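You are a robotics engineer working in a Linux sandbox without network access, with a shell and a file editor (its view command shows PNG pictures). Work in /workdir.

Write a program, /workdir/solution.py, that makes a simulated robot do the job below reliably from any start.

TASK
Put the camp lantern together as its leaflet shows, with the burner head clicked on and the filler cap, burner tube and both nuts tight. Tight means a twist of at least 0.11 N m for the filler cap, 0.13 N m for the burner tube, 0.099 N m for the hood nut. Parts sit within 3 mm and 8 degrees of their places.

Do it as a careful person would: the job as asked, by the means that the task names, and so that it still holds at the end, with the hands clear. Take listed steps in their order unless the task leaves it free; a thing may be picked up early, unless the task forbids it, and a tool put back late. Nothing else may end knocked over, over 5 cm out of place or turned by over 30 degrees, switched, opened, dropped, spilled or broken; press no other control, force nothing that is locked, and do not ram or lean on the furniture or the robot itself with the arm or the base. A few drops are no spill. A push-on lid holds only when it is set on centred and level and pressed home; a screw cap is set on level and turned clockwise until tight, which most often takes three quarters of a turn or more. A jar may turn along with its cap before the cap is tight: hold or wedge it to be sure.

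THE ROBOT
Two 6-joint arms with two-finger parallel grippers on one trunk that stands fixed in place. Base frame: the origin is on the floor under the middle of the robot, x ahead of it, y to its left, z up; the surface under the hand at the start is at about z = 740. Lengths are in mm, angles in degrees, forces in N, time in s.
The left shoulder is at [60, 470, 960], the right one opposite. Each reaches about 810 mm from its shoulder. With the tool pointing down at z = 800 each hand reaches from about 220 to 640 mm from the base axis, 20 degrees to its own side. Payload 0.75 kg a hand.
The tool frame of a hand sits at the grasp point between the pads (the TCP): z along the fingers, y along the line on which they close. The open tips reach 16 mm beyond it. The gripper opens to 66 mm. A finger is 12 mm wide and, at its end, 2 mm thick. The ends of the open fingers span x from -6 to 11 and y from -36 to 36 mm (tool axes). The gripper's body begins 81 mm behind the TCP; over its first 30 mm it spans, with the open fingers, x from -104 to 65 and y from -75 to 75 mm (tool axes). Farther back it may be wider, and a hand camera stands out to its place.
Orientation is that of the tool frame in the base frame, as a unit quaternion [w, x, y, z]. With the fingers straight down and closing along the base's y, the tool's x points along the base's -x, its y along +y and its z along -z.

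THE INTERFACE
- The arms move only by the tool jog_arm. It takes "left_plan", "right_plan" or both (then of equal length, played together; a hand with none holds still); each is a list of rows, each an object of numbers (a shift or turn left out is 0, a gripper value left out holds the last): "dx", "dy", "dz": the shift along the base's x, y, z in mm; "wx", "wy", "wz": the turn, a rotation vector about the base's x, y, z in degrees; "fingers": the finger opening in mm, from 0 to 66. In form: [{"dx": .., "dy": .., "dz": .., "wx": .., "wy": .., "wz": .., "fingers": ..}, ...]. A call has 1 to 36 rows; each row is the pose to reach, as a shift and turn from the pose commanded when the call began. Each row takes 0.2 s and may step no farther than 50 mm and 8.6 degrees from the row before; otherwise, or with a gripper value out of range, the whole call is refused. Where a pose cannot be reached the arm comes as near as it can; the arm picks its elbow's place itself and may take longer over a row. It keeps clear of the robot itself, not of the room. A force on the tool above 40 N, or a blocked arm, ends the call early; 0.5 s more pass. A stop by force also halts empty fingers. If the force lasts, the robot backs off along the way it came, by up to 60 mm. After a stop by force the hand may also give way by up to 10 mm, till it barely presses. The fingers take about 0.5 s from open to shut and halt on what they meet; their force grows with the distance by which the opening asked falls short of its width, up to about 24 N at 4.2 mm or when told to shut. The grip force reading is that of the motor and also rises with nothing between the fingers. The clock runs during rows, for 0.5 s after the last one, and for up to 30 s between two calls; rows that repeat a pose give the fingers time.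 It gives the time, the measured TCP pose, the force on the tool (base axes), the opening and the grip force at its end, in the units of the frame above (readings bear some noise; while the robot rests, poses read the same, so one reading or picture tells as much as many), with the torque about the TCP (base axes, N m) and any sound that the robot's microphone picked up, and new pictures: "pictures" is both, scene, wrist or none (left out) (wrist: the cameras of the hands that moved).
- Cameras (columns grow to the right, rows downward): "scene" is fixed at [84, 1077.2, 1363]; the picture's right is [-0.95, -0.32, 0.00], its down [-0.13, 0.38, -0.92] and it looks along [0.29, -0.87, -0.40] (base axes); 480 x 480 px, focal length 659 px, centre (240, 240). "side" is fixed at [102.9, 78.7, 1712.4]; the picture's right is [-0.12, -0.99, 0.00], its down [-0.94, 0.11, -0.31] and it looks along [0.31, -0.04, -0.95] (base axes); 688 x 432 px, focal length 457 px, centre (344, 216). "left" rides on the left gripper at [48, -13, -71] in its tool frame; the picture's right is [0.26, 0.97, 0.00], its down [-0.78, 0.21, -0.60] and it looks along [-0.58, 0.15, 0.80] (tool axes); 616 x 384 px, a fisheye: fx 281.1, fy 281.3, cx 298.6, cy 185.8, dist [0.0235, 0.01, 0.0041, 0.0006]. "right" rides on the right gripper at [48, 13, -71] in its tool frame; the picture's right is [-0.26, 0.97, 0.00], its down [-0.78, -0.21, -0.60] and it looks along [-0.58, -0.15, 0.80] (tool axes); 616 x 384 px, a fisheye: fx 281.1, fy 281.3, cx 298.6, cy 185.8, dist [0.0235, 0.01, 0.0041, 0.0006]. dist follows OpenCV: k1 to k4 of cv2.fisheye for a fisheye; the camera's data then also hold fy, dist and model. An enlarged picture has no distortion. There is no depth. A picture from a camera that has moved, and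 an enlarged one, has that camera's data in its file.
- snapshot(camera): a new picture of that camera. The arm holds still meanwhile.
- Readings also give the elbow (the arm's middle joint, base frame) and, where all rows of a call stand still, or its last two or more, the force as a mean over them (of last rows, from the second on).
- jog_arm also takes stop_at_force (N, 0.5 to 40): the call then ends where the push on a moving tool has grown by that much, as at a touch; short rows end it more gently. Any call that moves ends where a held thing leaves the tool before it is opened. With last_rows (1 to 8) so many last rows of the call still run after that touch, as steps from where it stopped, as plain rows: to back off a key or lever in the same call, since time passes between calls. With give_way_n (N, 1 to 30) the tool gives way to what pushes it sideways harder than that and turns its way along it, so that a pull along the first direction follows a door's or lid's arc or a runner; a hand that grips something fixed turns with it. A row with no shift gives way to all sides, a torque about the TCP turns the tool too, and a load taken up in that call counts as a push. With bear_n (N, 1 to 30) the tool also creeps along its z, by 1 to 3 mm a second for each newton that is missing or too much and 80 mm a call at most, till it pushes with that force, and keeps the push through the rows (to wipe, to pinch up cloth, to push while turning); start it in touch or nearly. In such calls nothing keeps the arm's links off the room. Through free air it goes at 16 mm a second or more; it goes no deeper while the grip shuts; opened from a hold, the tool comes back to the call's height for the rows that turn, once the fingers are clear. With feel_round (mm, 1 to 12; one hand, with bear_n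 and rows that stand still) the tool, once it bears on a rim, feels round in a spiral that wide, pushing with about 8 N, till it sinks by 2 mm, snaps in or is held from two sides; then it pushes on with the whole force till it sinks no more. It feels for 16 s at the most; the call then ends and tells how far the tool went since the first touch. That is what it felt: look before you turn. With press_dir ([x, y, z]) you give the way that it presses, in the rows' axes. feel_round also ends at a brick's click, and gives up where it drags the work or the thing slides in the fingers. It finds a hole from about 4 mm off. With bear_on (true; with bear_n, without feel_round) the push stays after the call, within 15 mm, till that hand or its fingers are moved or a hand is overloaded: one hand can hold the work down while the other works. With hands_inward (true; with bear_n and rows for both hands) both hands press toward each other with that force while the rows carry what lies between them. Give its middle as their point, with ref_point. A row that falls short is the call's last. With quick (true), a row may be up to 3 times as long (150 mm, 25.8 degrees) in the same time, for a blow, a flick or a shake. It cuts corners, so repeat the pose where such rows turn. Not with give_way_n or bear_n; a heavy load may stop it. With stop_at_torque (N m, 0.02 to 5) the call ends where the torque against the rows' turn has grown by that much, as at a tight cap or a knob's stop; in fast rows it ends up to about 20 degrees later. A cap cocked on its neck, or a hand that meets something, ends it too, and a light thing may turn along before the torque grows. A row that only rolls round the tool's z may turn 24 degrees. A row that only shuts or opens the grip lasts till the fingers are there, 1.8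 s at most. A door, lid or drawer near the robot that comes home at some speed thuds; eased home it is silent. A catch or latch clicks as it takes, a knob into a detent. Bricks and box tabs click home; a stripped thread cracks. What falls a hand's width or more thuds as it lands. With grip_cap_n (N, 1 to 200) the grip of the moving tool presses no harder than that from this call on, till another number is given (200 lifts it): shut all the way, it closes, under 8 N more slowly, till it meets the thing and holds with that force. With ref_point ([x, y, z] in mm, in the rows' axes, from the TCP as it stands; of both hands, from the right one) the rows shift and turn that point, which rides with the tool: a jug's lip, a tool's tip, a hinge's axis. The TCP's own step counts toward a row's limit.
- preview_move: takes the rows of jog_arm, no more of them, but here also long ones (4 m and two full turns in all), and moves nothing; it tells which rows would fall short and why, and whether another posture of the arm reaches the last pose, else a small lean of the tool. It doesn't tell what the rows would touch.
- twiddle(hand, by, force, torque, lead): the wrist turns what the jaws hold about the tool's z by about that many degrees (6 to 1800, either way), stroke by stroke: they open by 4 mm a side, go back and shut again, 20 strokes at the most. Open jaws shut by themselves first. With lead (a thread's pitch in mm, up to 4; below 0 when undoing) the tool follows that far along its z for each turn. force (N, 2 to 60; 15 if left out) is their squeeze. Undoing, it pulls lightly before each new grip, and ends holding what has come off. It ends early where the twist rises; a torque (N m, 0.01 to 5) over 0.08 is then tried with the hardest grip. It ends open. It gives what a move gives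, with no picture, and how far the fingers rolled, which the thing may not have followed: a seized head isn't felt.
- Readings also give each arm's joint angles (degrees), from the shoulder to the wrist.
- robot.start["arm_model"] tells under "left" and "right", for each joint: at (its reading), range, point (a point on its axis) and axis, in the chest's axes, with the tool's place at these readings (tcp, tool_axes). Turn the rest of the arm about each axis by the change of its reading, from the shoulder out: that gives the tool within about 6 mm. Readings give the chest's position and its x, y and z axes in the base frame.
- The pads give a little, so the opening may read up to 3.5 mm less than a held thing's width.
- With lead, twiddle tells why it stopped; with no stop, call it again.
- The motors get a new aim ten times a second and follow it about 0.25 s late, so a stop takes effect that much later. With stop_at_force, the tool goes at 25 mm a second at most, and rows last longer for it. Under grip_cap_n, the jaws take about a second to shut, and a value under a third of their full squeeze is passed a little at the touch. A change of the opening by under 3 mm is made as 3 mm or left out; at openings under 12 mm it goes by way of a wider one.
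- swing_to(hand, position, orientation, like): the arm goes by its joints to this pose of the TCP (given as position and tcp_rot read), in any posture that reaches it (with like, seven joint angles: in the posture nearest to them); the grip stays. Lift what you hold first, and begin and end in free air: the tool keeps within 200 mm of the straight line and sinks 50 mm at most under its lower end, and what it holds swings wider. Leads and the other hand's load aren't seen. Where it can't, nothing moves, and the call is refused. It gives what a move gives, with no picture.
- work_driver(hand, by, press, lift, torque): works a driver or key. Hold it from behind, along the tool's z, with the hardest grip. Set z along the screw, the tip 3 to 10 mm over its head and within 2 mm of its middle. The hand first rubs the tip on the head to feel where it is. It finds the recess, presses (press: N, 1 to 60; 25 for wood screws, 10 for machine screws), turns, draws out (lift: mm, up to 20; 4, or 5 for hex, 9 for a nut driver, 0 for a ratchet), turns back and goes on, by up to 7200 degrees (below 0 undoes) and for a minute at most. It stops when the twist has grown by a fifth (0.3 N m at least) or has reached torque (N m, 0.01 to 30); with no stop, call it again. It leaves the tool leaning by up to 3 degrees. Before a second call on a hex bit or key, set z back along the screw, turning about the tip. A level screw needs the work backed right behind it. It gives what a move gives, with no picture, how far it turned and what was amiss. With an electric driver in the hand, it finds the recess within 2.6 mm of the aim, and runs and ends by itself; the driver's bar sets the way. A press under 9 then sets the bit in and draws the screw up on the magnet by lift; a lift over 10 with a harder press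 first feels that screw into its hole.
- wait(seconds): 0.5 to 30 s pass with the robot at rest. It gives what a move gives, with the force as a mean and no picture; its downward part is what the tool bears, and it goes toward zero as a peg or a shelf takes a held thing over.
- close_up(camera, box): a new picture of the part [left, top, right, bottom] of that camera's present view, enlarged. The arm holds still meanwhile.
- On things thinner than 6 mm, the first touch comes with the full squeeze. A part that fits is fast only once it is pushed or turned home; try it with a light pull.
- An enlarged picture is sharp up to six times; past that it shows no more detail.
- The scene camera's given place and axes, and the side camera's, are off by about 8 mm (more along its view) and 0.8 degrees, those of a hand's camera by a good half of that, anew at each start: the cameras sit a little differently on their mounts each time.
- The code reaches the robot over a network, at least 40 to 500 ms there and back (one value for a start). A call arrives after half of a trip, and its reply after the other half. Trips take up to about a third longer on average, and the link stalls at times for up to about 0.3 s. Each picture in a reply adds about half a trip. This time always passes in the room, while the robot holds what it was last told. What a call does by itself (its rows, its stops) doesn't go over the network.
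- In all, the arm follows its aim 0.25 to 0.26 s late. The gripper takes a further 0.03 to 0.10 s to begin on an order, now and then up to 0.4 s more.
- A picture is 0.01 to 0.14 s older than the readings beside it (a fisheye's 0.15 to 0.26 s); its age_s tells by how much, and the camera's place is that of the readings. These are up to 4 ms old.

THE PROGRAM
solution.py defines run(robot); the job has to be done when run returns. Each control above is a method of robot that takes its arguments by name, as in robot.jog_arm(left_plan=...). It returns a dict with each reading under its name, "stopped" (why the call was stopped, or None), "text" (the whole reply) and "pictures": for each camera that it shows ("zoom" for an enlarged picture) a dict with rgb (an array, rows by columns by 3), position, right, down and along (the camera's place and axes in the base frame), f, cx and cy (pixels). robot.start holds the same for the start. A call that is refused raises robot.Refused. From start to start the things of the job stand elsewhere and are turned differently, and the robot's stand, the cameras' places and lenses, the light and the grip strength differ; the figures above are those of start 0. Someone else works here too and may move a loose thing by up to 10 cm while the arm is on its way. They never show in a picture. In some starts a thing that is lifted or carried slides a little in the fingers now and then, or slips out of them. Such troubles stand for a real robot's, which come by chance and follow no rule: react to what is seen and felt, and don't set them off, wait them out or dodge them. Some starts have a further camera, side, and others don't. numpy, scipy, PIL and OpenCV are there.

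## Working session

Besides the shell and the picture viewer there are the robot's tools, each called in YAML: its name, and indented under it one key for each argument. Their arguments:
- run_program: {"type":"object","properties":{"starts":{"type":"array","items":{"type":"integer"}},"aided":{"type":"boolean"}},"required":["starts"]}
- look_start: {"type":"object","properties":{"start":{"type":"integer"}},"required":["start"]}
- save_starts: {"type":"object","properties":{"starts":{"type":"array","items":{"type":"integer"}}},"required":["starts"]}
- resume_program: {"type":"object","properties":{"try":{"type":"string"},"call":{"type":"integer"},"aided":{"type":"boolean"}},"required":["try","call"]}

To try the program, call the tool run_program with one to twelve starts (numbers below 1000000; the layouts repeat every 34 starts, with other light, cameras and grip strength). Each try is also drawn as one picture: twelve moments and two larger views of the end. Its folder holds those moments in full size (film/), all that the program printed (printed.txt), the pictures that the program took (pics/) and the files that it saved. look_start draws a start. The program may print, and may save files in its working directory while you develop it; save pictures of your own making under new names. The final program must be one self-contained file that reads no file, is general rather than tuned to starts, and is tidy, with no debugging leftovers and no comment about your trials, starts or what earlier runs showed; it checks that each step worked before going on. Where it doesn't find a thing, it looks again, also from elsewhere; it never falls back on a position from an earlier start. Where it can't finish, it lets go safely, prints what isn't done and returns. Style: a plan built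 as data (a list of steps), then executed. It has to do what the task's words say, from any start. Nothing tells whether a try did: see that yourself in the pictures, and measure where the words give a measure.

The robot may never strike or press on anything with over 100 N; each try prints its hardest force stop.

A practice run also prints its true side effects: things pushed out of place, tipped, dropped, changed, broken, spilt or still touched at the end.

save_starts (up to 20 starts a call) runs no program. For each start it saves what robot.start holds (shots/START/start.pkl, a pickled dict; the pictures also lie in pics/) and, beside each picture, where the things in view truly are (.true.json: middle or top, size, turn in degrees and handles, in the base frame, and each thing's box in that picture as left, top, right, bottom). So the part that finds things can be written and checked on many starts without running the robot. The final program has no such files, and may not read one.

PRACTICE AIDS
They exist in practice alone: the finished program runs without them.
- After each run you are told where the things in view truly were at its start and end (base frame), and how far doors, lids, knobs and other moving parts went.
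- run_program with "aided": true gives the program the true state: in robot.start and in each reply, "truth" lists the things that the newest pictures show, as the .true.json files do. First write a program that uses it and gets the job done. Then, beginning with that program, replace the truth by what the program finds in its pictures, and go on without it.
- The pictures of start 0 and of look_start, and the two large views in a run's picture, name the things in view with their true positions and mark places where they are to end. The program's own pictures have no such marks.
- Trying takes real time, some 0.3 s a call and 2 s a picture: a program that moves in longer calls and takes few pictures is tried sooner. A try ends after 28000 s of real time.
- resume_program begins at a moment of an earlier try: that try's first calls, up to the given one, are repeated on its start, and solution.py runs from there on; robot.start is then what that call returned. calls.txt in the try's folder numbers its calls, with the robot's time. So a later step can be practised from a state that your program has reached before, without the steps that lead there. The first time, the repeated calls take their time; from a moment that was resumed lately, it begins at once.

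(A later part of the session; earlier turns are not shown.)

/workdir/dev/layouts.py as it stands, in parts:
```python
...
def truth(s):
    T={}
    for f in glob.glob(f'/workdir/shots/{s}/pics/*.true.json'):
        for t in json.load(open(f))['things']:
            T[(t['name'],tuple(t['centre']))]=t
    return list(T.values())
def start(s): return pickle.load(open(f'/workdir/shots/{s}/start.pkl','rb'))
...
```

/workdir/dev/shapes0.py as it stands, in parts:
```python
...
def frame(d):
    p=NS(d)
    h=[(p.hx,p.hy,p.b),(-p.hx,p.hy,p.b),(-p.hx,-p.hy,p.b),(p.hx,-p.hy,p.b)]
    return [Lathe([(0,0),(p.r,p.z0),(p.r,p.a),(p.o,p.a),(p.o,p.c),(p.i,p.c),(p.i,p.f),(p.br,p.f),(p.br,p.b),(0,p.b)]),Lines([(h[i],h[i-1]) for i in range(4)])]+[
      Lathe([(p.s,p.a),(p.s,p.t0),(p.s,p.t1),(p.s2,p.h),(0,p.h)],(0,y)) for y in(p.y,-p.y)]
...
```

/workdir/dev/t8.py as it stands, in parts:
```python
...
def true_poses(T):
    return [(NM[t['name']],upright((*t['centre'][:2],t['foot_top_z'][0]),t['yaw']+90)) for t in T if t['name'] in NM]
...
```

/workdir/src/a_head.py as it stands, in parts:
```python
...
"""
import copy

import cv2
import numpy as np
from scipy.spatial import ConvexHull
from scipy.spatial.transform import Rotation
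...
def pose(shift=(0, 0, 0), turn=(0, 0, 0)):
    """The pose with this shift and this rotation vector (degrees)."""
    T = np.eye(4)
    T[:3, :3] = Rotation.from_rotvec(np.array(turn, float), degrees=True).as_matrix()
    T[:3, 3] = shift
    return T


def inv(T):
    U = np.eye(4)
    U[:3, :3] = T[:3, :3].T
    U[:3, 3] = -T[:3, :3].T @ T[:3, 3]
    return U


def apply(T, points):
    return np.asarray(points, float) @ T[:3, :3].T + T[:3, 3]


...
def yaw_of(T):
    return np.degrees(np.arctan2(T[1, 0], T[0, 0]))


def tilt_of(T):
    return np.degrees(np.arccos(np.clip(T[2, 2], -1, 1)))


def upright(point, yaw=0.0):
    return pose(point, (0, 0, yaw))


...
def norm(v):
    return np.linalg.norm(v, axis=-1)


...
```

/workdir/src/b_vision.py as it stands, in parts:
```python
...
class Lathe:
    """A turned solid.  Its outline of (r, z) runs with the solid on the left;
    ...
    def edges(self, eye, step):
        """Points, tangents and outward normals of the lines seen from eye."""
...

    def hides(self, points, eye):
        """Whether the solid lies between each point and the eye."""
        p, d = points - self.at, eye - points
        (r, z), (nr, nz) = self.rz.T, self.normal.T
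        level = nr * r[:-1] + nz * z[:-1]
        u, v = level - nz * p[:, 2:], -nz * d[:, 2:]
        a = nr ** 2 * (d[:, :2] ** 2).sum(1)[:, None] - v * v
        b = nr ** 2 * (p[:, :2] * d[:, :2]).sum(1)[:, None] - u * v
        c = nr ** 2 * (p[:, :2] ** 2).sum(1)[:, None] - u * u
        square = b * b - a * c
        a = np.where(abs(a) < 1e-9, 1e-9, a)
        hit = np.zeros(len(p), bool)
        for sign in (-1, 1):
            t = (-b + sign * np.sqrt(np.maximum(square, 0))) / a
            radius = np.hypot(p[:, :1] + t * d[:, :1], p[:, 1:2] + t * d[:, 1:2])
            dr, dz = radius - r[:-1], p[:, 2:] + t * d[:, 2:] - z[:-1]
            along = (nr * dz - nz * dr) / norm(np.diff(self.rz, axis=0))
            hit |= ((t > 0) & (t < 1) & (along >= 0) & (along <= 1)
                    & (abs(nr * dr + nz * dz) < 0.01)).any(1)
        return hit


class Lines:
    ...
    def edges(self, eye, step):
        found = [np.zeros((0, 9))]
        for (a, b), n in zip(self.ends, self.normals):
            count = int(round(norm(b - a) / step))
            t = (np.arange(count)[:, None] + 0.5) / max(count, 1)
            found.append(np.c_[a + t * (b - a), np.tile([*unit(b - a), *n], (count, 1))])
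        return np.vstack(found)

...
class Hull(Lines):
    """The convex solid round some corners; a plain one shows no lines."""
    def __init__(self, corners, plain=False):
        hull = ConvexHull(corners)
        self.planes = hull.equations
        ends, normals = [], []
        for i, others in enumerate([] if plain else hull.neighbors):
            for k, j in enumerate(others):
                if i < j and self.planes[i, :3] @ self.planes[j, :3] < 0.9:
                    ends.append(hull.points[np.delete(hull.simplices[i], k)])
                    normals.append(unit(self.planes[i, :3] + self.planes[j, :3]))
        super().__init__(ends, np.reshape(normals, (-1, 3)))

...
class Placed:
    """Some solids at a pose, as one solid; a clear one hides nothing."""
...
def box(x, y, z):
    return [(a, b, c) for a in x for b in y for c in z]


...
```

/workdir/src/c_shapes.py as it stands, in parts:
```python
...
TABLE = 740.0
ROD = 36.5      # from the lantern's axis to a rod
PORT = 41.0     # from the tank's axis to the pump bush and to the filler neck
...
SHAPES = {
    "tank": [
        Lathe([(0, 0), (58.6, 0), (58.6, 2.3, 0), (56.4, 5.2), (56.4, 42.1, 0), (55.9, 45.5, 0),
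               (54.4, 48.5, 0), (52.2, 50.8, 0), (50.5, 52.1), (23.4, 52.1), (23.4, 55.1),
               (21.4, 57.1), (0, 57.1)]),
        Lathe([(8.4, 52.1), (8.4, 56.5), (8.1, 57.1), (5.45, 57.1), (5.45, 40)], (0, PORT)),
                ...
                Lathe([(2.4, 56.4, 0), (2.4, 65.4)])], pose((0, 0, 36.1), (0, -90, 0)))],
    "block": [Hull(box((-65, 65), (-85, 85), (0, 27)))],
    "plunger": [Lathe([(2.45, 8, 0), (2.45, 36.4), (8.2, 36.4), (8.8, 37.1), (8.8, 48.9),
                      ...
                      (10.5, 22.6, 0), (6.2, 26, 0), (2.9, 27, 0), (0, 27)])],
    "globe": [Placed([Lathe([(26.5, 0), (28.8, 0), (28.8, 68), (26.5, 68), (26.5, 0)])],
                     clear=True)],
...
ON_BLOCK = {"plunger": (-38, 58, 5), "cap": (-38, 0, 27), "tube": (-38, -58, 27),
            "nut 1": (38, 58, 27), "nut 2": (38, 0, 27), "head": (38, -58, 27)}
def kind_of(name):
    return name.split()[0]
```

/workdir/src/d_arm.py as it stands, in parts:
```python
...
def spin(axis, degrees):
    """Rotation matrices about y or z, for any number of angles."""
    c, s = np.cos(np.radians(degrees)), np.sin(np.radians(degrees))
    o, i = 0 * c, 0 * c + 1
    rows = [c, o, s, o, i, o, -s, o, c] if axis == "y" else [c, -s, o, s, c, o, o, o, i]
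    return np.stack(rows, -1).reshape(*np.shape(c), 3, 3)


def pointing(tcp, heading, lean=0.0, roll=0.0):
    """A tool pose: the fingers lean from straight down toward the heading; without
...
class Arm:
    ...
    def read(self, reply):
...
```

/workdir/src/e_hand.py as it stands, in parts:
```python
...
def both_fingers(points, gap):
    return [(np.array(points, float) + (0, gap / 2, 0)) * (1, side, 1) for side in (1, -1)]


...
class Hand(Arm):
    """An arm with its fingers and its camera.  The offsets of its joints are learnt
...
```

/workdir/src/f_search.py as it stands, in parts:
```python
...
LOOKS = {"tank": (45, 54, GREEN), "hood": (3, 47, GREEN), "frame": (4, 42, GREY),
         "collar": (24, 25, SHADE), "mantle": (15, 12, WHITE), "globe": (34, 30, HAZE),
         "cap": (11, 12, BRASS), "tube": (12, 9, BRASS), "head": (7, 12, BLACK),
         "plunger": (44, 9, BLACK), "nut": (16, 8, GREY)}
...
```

View /workdir/shots/23/pics/000_scene.png

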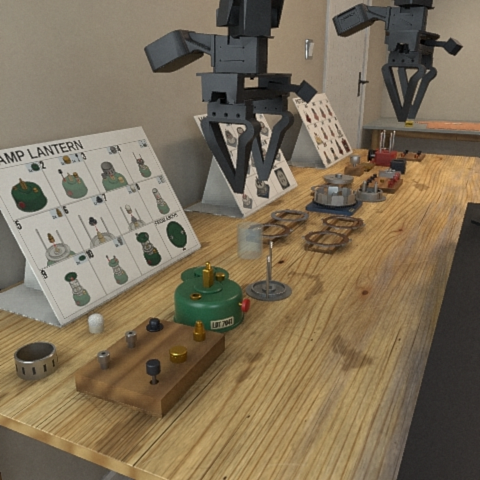

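```bash
cd /workdir; sed -i '/found\[-1\]\[3,0\]=score.max()/d' src/f_search.py; python3 - <<'E'
s=open('/workdir/src/b_vision.py').read()
s=s.replace('''    def hides(self, points, eye):
        """Whether the solid lies between each point and the eye."""''','''    def skin(self):
        """Points all over the surface."""
        rings = [a + t * (b - a) for a, b in zip(self.rz, self.rz[1:])
                 for t in np.linspace(0, 1, int(norm(b - a) / 6) + 1, False)]
        return self.at + [(r * np.cos(a), r * np.sin(a), z) for r, z in [*rings, self.rz[-1]]
                          for a in np.linspace(0, 2 * np.pi, int(r) + 3, False)]

    def hides(self, points, eye):
        """Whether the solid lies between each point and the eye."""''')
s=s.replace('''    def hides(self, points, eye):
        return np.zeros(len(points), bool)
''','''    def skin(self):
        return self.edges(None, 5.0)[:, :3]

    def hides(self, points, eye):
        return np.zeros(len(points), bool)
''')
s=s.replace('''    def hides(self, points, eye):
        back = inv(self.at)''','''    def skin(self):
        return apply(self.at, np.vstack([solid.skin() for solid in self.solids]))

    def hides(self, points, eye):
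        back = inv(self.at)''')
s=s.replace('''        hull = ConvexHull(corners)
        self.planes = hull.equations
''','''        hull = ConvexHull(corners)
        self.planes, self.corners = hull.equations, hull.points[hull.vertices]
''')
open('/workdir/src/b_vision.py','w').write(s)
s=open('/workdir/src/a_head.py').read()
s=s.replace('import copy\n','import copy\nfrom dataclasses import dataclass\nfrom functools import lru_cache\n').replace('from scipy.spatial import ConvexHull','from scipy.sparse import coo_matrix, csgraph\nfrom scipy.spatial import ConvexHull, cKDTree')
open('/workdir/src/a_head.py','w').write(s)
s=open('/workdir/src/c_shapes.py').read()
s=s.replace('Lathe([(26.5, 0), (28.8, 0), (28.8, 68), (26.5, 68), (26.5, 0)])','Lathe([(26.3, 0), (29.1, 0), (29.1, 68), (26.3, 68), (26.3, 0)])')
s=s.replace('''"block": [Hull(box((-65, 65), (-85, 85), (0, 27)))],''','''"block": [Hull(box((-65, 65), (-85, 85), (0, 27)))],''')
s+='''

def shape_of(name):
    return SHAPES[kind_of(name)]


@dataclass
class Part:
    """How a part is held and where it goes."""
    width: float            # between the fingers
    tips: float             # height of the finger tips over its foot
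    seat: tuple             # of its foot on the tank
    entry: float            # height of its foot where it first meets its seat
    lean: float = 50        # of the hand, at the most
    squeeze: float = 200    # of the grip, in N
    keyed: bool = False     # whether it goes on only in line with the rods
    across: tuple = None    # turns of the hand against the part that may be used


PARTS = {
    "tank": Part(16, 62, (0, 0, 0), 0, across=(-20, -10, 0, 10, 20)),
    "cap": Part(24, 4.5, (0, -PORT, 53), 62.1, lean=0),
    "plunger": Part(17.6, 39, (0, PORT, 21), 57.1),
    "collar": Part(54, 15, (0, 0, 52.1), 57.1),
    "frame": Part(25.6, 5, (0, 0, 79.9), 87.1, keyed=True, across=(-30, -20, -10, 0, 10, 20, 30)),
    "tube": Part(17.5, 6, (0, 0, 88.9), 98.1, lean=0),
    "head": Part(16.1, 5, (0, 0, 110.9), 116.9, lean=20),
    "mantle": Part(23, 8, (0, 0, 114.2), 125.4, squeeze=8),
    "globe": Part(58.2, 52, (0, 0, 83.9), 89.9, squeeze=12),
    "hood": Part(41.3, 5, (0, 0, 151.9), 164.9, keyed=True),
    "nut 1": Part(16, 13, (0, ROD, 154.8), 164.9, lean=0),
    "nut 2": Part(16, 13, (0, -ROD, 154.8), 164.9, lean=0),
}
'''
open('/workdir/src/c_shapes.py','w').write(s)
E
cat > src/g_scene.py <<'E'


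# ------------------------------------------------------- room for the hands

@lru_cache(None)
def skin_of(name):
    points = Placed(shape_of(name)).skin()
    return points[np.unique(np.round(points / 3), axis=0, return_index=True)[1]]


@lru_cache(None)
def bulk(side, gap):
    """The hand as convex solids: two finger tips, two fingers, and its body."""
    middle = box((11.5, -9), (1, 10), (0,))
    tips = box((8.3, -2.1), (0, 2), (16.3,)) + middle
    rest = middle + box((21, -24), (6, 25), (-40,)) + box((29, -29), (6, 28), (-55, -81))
    y = -13 if side == "left" else 13
    body = [box((-32, 32), (-75, 75), (-81, -111)), box((-104, -32), (-32, 32), (-85, -140)),
            box((40, 66), (y - 14, y + 14), (-66, -111)), box((-45, 45), (-45, 45), (-111, -230))]
    return [Hull(c, plain=True) for c in both_fingers(tips, gap) + both_fingers(rest, gap) + body]


def gap_to(hull, points):
    return (points @ hull.planes[:, :3].T + hull.planes[:, 3]).max(1).min(initial=99)


class Scene:
    """Where the things stand, and which of them are on the tank."""

    def __init__(self):
        self.loose, self.built, self.back = {}, {}, np.inf

    def at(self, name):
        return self.loose["tank"] @ self.built[name] if name in self.built else self.loose[name]

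    def names(self, *without):
        return [name for name in [*self.loose, *self.built] if name not in without]

    def placed(self, name):
        return Placed(shape_of(name), self.at(name))

    def points(self, *without):
        return np.vstack([apply(self.at(name), skin_of(name)) for name in self.names(*without)])

    def clearance(self, side, tool, gap, points, load=None):
        """How far the hand and its load keep from the points, the table and the back."""
        near = apply(inv(tool), points[norm(points - apply(tool, (0, 0, -70))) < 190])
        hulls, least = bulk(side, round(gap)) + ([load] if load else []), 40.0
        for k, hull in enumerate(hulls):
            x, _, z = apply(tool, hull.corners).T
            gap = min(gap_to(hull, near), z.min() - TABLE, (self.back + 0.5 * (z - TABLE) - x).min())
            least = min(least, gap + (9 if k < 2 else 0))
        return least


def grip_pose(name, heading, lean):
    """The tool's pose in a part's own frame."""
    tool = pointing((0, 0, 0), heading, lean)
    tool[:3, 3] = -apply(tool, (3.1 * lean / 50, 0, 16.2 - 3 * lean / 50))
    tool[2, 3] += PARTS[name].tips - apply(tool, (8.1, 0, 16.2))[2]
    return tool


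def opening(name):
    return min(PARTS[name].width + 16, 66)


def headings(name):
    across = PARTS[name].across
    return np.arange(0, 360, 10) if across is None else np.r_[across, np.add(across, 180)]


def merit(scene, hand, tools, gap, points, own=None):
    """How well a hand fits at all of these poses; below 0 it does not."""
    angles = [hand.angles(tool) for tool in tools]
    room = min(hand.links.room(q) for q in angles)
    if room < 0:
        return room - 50
    clear = min(scene.clearance(hand.side, tool, gap, points) for tool in tools)
    if own is not None:
        clear = min(clear, *(gap_to(hull, own) + 4 for hull in bulk(hand.side, round(gap))[4:]))
    if clear < 3:
        return clear - 3
    return 10 + min(clear, 16) + 0.6 * min(room, 12) - abs(angles[0][3]) / 20 - abs(angles[0][5]) / 90


def ways_to_take(scene, hand, name):
    """(merit, heading, lean) of every grip that the hand can take on a part."""
    at, points = scene.at(name), scene.points(name)
    for lean in np.arange(0, PARTS[name].lean + 1, 10):
        for heading in headings(name):
            grip = grip_pose(name, heading, lean)
            tools = [at @ grip, at @ grip @ pose((0, 0, -20)), at @ grip @ pose((0, 0, -40)),
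                     pose((0, 0, 35)) @ at @ grip]
            value = merit(scene, hand, tools, opening(name), points, apply(inv(grip), skin_of(name)))
            if value > 0:
                yield value - 0.12 * lean, heading, lean


def ways_to_seat(scene, hand, name, grip):
    """(merit, pose on the tank) for the ways in which a part in this grip can be set on."""
    part, tank, points = PARTS[name], scene.at("tank"), scene.points(name)
    rise = max(part.entry + 25 - part.seat[2], 0)
    for yaw in (0, 180) if part.keyed else range(0, 360, 10):
        seat = upright(part.seat, yaw)
        tools = [pose((0, 0, z)) @ tank @ seat @ grip for z in np.linspace(0, rise, 3)]
        yield merit(scene, hand, tools, min(part.width + 8, 66), points), seat


def best_grip(scene, hands, name):
    """The hand, and its grip, that can both take a part and set it on; else None."""
    best, part = (0, None), PARTS[name]
    for hand in hands:
        known = {}
        for value, heading, lean in ways_to_take(scene, hand, name):
            key, grip = (lean, heading * part.keyed), grip_pose(name, heading, lean)
            if key not in known:
                known[key] = max(v for v, _ in ways_to_seat(scene, hand, name, grip))
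            if known[key] > 0 and value + known[key] > best[0]:
                best = value + known[key], (hand, grip)
    return best[1]


# -------------------------------------------------------- a way for the tank

TURN = -22.0    # the tank's yaw at which both hands work on it best
FRONT = 228.0   # nothing is put nearer to the robot than this


class Floor:
    """A grid over the part of the table where the things lie."""

    def __init__(self):
        self.xy = np.stack(np.meshgrid(np.arange(250, 700, 5.0), np.arange(-290, 320, 5.0)), -1)

    def distance(self, points, shift=(0, 0)):
        """From each cell to the nearest of these points."""
        return cKDTree(points[:, :2]).query(self.xy + shift)[0] if len(points) else self.xy[..., 0]

    def tank_room(self, points, yaws):
        knobs = [self.distance(points, spin("z", yaw)[:2, 0] * -63) - 14 for yaw in yaws]
        return np.min([self.distance(points) - 59, *knobs], 0)

    def ways(self, start, toll):
        """The cost of the cheapest way to each cell, and the cell before it on that way."""
        index = np.arange(toll.size).reshape(toll.shape)[2:-2, 2:-2].ravel()
        steps = [(a, b) for a in range(-2, 3) for b in range(-2, 3) if np.gcd(a, b) == 1]
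        ends = np.concatenate([index + a * toll.shape[1] + b for a, b in steps])
        begins = np.tile(index, len(steps))
        length = np.repeat([5 * np.hypot(*step) for step in steps], len(index))
        graph = coo_matrix((length * (toll.flat[begins] + toll.flat[ends]) / 2, (begins, ends)),
                           (toll.size,) * 2)
        return csgraph.dijkstra(graph, indices=norm(self.xy - start).argmin(),
                                return_predecessors=True)


def tank_way(scene, left, right):
    """The way along which to slide the tank, and the loose parts that stand in it."""
    floor, tank = Floor(), scene.at("tank")
    movable = [n for n in scene.names("tank", "block", *ON_BLOCK)]
    yaws = yaw_of(tank), TURN
    fixed = floor.tank_room(scene.points("tank", *movable), yaws)
    rooms = {n: floor.tank_room(apply(scene.at(n), skin_of(n)), yaws) for n in movable}
    toll = 0.3 + np.maximum(18 - fixed, 0) ** 2 / 100 + 100 * (fixed < 0)
    for room in rooms.values():
        toll += np.clip(16 - room, 0, 10) / 8
    cost, before = floor.ways(tank[:2, 3], toll)
    port = spin("z", TURN)[:2, 1] * PORT
    far = np.max([norm(floor.xy + s * port - left.links.shoulder[:2]) for s in (-1, 1)], 0)
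    other = norm(floor.xy - right.links.shoulder[:2])
    worth = (cost.reshape(toll.shape) + 2 * np.maximum(far - 520, 0) + 20 * np.maximum(far - 555, 0)
             + 1.5 * np.maximum(other - 570, 0) + 10 * np.maximum(other - 690, 0)
             + 8 * np.maximum(20 - fixed, 0) + 1000 * (floor.xy[..., 0] < FRONT + 62))
    for name in ("tube", "head", "nut 1", "nut 2"):
        worth += 4 * np.maximum(125 - norm(floor.xy - scene.at(name)[:2, 3]), 0)
    for room in rooms.values():
        worth += 4 * np.clip(35 - room, 0, 25)
    cells = [worth.argmin()]
    while before[cells[-1]] >= 0:
        cells.append(before[cells[-1]])
    way = floor.xy.reshape(-1, 2)[cells[::-1]]
    return way, [n for n, room in rooms.items()
                 if min(room.flat[cells].min() - 7, room.flat[cells[0]] - 15) < min(0, room.flat[cells[-1]] - 10)]


def free_spots(scene, hand, name, way=()):
    """Places near a hand where a part can be put aside, the best first."""
    floor, radius = Floor(), norm(skin_of(name)[:, :2]).max()
    room = floor.distance(scene.points(name)) - radius
    if len(way):
        room = np.minimum(room, floor.distance(np.array(way)) - radius - 72)
    reach = norm(floor.xy - hand.links.shoulder[:2])
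    worth = (3 * np.minimum(room, 60) - np.maximum(abs(reach - 430) - 40, 0)
             - 0.1 * norm(floor.xy - scene.at(name)[:2, 3]))
    worth[(room < 15) | (floor.xy[..., 0] < FRONT + radius + 10)] = -np.inf
    for _ in range(12):
        k = np.unravel_index(worth.argmax(), worth.shape)
        if np.isfinite(worth[k]):
            yield np.array([*floor.xy[k], TABLE])
        worth[norm(floor.xy - floor.xy[k]) < 35] = -np.inf
E
cd dev; cat > p1.py <<'E'
from s1 import *
class R: pass
def mk(s):
    r=R();r.start=start(s);H=[Hand(r,h) for h in('left','right')]
    sc=Scene()
    for n,a in true_poses(truth(s)):
        if n=='tank' or n in('block','collar','frame','mantle','globe','hood'): sc.loose[n]=a
    if len(sc.loose)<7: print('missing',set(LOOKS)-set(sc.loose),end=' ')
    for n,at in ON_BLOCK.items(): sc.loose[n]=sc.loose['block']@pose(at)
    sc.back=sc.points()[:,0].max()+15
    return sc,H
if __name__=='__main__':
  for s in [int(a) for a in sys.argv[1:]] or range(34):
    t=time.time();sc,H=mk(s)
    way,block=tank_way(sc,*H)
    out=f"{s} {way[-1].astype(int)} len {norm(np.diff(way,axis=0)).sum():.0f} {block} "
    for n in block:
        h=H[int(sc.at(n)[1,3]<0)];p=next(free_spots(sc,h,n,way));sc.loose[n]=upright(p,yaw_of(sc.loose[n]));out+=f'->{p[:2].astype(int)}'
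    w=[max(ways_to_take(sc,h,'tank'),default=None) for h in H];out+=' tank '+' '.join('-' if x is None else f'{x[1]}/{x[2]}' for x in w)
    sc.loose['tank']=upright((*way[-1],740),TURN)
    for n in list(PARTS)[1:]:
        if n in sc.loose:
            b=best_grip(sc,H,n)
            if b is None: out+=f' {n}:NONE'
            else:
                ln=180-tilt_of(b[1]);v=max(v for v,_ in ways_to_seat(sc,b[0],n,b[1]))
                if ln>1 or v<24: out+=f" {n}:{b[0].side[0]}{ln:.0f}"+(f'({v:.0f})' if v<24 else '')
            del sc.loose[n]
        sc.built[n]=pose(PARTS[n].seat)
    print(out,'%.0fs'%(time.time()-t),flush=True)
E
python3 p1.py 0 1 5 24
```

```text
0 [290 240] len 432 []  tank -20/20 20/40 frame:l10 mantle:l30 globe:r50 hood:NONE 7s
1 [300  40] len 234 []  tank -20/30 20/30 collar:l10 mantle:l20 hood:r20 7s
5 [290 -30] len 257 ['frame'] ->[ 360 -225] tank -20/30 20/30 mantle:l10 hood:r20 nut 2:NONE 9s
24 [290 -25] len 279 ['frame'] ->[ 410 -205] tank -20/20 20/40 hood:r20 nut 2:NONE 9s
```

```bash
cd /workdir; python3 - <<'E'
s=open('/workdir/src/g_scene.py').read()
i=s.index('def tank_way');j=s.index('def free_spots')
s=s[:i]+'''def tank_way(scene, left, right):
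    """The way along which to slide the tank, its yaw at the end, and the parts in that way."""
    floor, tank, plans = Floor(), scene.at("tank"), []
    movable = scene.names("tank", "block", *ON_BLOCK)
    for yaw in (-20.0, -55.0):
        yaws = np.linspace(yaw_of(tank), yaw, 3)
        points = scene.points("tank", *movable)
        fixed, last = floor.tank_room(points, yaws[:2]), floor.tank_room(points, yaws)
        rooms = {n: floor.tank_room(apply(scene.at(n), skin_of(n)), yaws) for n in movable}
        toll = 0.3 + np.maximum(18 - fixed, 0) ** 2 / 100 + 100 * (fixed < 0)
        toll += sum(np.clip(16 - room, 0, 10) / 12 for room in rooms.values())
        cost, before = floor.ways(tank[:2, 3], toll)
        port = spin("z", yaw)[:2, 1] * PORT
        far = np.max([norm(floor.xy + s * port - left.links.shoulder[:2]) for s in (-1, 1)], 0)
        other = norm(floor.xy - right.links.shoulder[:2])
        cost = (cost.reshape(toll.shape) + 2 * abs(yaw - yaw_of(tank))
                + 2 * np.maximum(far - 520, 0) + 40 * np.maximum(far - 555, 0)
                + 2 * np.clip(other - 570, 0, 150) + 20 * np.maximum(15 - last, 0)
                + 1000 * ((floor.xy[..., 0] < FRONT + 60) | (floor.xy[..., 1] > LEFT - 60))
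                + sum(4 * np.clip(35 - room, 0, 25) for room in rooms.values())
                + sum(4 * np.maximum(125 - norm(floor.xy - scene.at(n)[:2, 3]), 0)
                      for n in ("tube", "head", "nut 1", "nut 2")))
        cells = [cost.argmin()]
        while before[cells[-1]] >= 0:
            cells.append(before[cells[-1]])
        blocking = [n for n, room in rooms.items() if room.flat[cells[0]] < 15
                    or room.flat[cells].min() < min(7, room.flat[cells[-1]] - 3)]
        plans.append((cost.min(), floor.xy.reshape(-1, 2)[cells[::-1]], yaw, blocking))
    return min(plans, key=lambda plan: plan[0])[1:]


'''+s[j:]
s=s.replace('''TURN = -22.0    # the tank's yaw at which both hands work on it best
FRONT = 228.0   # nothing is put nearer to the robot than this''','''FRONT, LEFT = 225.0, 315.0      # nothing is put nearer to the robot, or farther left''')
open('/workdir/src/g_scene.py','w').write(s)
s=open('/workdir/dev/p1.py').read()
s=s.replace('way,block=','way,TURN,block=').replace('{way[-1].astype(int)} len','{way[-1].astype(int)} {TURN:.0f} len')
open('/workdir/dev/p1.py','w').write(s)
E
cd dev; (python3 p1.py $(seq 0 16) > /tmp/a.txt &  python3 p1.py $(seq 17 33) > /tmp/b.txt; wait); cat /tmp/a.txt /tmp/b.txt
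```

```text
0 [475 255] -20 len 232 []  tank -20/20 20/40 frame:l20 mantle:l20 globe:NONE hood:NONE 8s
1 [300  40] -20 len 234 []  tank -20/30 20/30 collar:l10 mantle:l20 hood:r20 8s
2 [305  45] -20 len 290 []  tank -20/30 20/50 collar:l30 head:l10 mantle:l30 globe:r10 hood:r20 7s
3 [305  45] -20 len 271 []  tank -20/30 20/50 collar:l30 frame:r10 mantle:l50 globe:r10 hood:r40(24) 6s
4 [285  70] -20 len 279 ['frame'] ->[ 335 -115] tank -20/30 20/30 collar:l20 frame:r10 head:l10 mantle:l40 globe:r10 hood:r10 7s
5 [530 255] -20 len 470 ['collar'] ->[380 315] tank -20/30 20/30 frame:l20 mantle:l10 globe:NONE hood:NONE 8s
6 [285  -5] -20 len 254 ['frame'] ->[ 320 -180] tank -20/20 20/40 mantle:l10 hood:r20 10s
7 [305  45] -20 len 231 []  tank -20/30 20/30 collar:l20 head:l10 mantle:l40 globe:r10 hood:r20 7s
8 [285  60] -20 len 247 []  tank -20/20 20/40 collar:l30 mantle:l10 globe:r10 hood:r30 9s
9 [305  45] -20 len 221 []  tank -20/20 20/40 mantle:l10 globe:r10 hood:r20 8s
10 [305  45] -20 len 271 []  tank -20/30 20/50 collar:l30 frame:r10 mantle:l30 globe:r10 hood:r30(23) 7s
11 [305  45] -20 len 271 []  tank -20/30 20/50 collar:l20 frame:r10 mantle:l10 globe:r10 hood:r30 8s
12 [305  45] -20 len 271 []  tank -20/30 20/50 collar:l20 frame:r20 head:l10 mantle:NONE globe:r10 hood:r40(22) 6s
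13 [305  45] -20 len 271 []  tank -20/30 20/50 mantle:l40 globe:r10 hood:r30 7s
14 [300  40] -20 len 234 []  tank -20/30 20/30 collar:l10 mantle:l40 hood:r20 8s
15 [290  35] -20 len 243 []  tank -20/30 20/30 collar:l10 mantle:NONE 8s
16 [305  45] -20 len 231 []  tank -20/30 20/30 collar:l10 mantle:l20 globe:r10 hood:r10 8s
17 [285  60] -20 len 506 ['frame'] ->[ 390 -290] tank -20/30 20/30 collar:l30 mantle:l40 globe:r10 hood:r20 6s
18 [285  30] -20 len 304 ['frame'] ->[ 415 -165] tank -20/30 20/50 mantle:l40 globe:r10 hood:r30 7s
19 [285   0] -20 len 305 ['frame'] ->[ 410 -200] tank -20/40 20/40 collar:l10 mantle:l30 globe:r10 hood:r30 8s
20 [310  45] -20 len 228 ['frame'] ->[ 280 -135] tank -20/30 20/30 collar:l20 mantle:l30 globe:r10 hood:r20 8s
21 [305  45] -20 len 271 []  tank -20/30 20/50 collar:l30 head:l10 mantle:l30 globe:r10 hood:r30(23) 7s
22 [285  55] -20 len 244 []  tank -20/20 20/40 collar:l20 globe:r10 hood:r30 9s
23 [305  45] -20 len 231 []  tank -20/30 20/30 collar:l30 head:l10 mantle:l40 globe:r10 hood:r30 6s
24 [500 175] -20 len 131 ['mantle'] ->[405 295] tank -20/20 20/40 frame:l30 globe:NONE hood:NONE 10s
25 [285  10] -20 len 304 ['frame'] ->[ 340 -175] tank -20/30 20/50 collar:l20 mantle:l20 hood:r30 8s
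26 [470 255] -20 len 516 []  tank -20/30 20/30 collar:l10 frame:NONE globe:NONE hood:NONE 9s
27 [305  45] -20 len 221 []  tank -20/20 20/40 mantle:l20 globe:r10 hood:r10 9s
28 [305  45] -20 len 349 []  tank -20/30 - collar:l20 frame:r20 mantle:l10 globe:r10 hood:r30 7s
29 [305  45] -20 len 271 []  tank -20/30 20/50 collar:l30 frame:r10 mantle:l30 globe:r10 hood:r40 7s
30 [295  40] -20 len 242 []  tank -20/30 20/30 collar:l10 mantle:l10 hood:r20 8s
31 [285 -20] -55 len 307 ['frame'] ->[ 400 -220] tank -20/40 20/40 collar:l30 mantle:l30 hood:r40 7s
32 [305  45] -20 len 302 []  tank -20/30 20/50 collar:l30 frame:r10 mantle:l30 globe:r10 hood:r30(23) 7s
33 [285  75] -20 len 515 []  tank -20/40 20/40 collar:l30 frame:r10 head:l10 mantle:NONE globe:r10 hood:r20 6s
```

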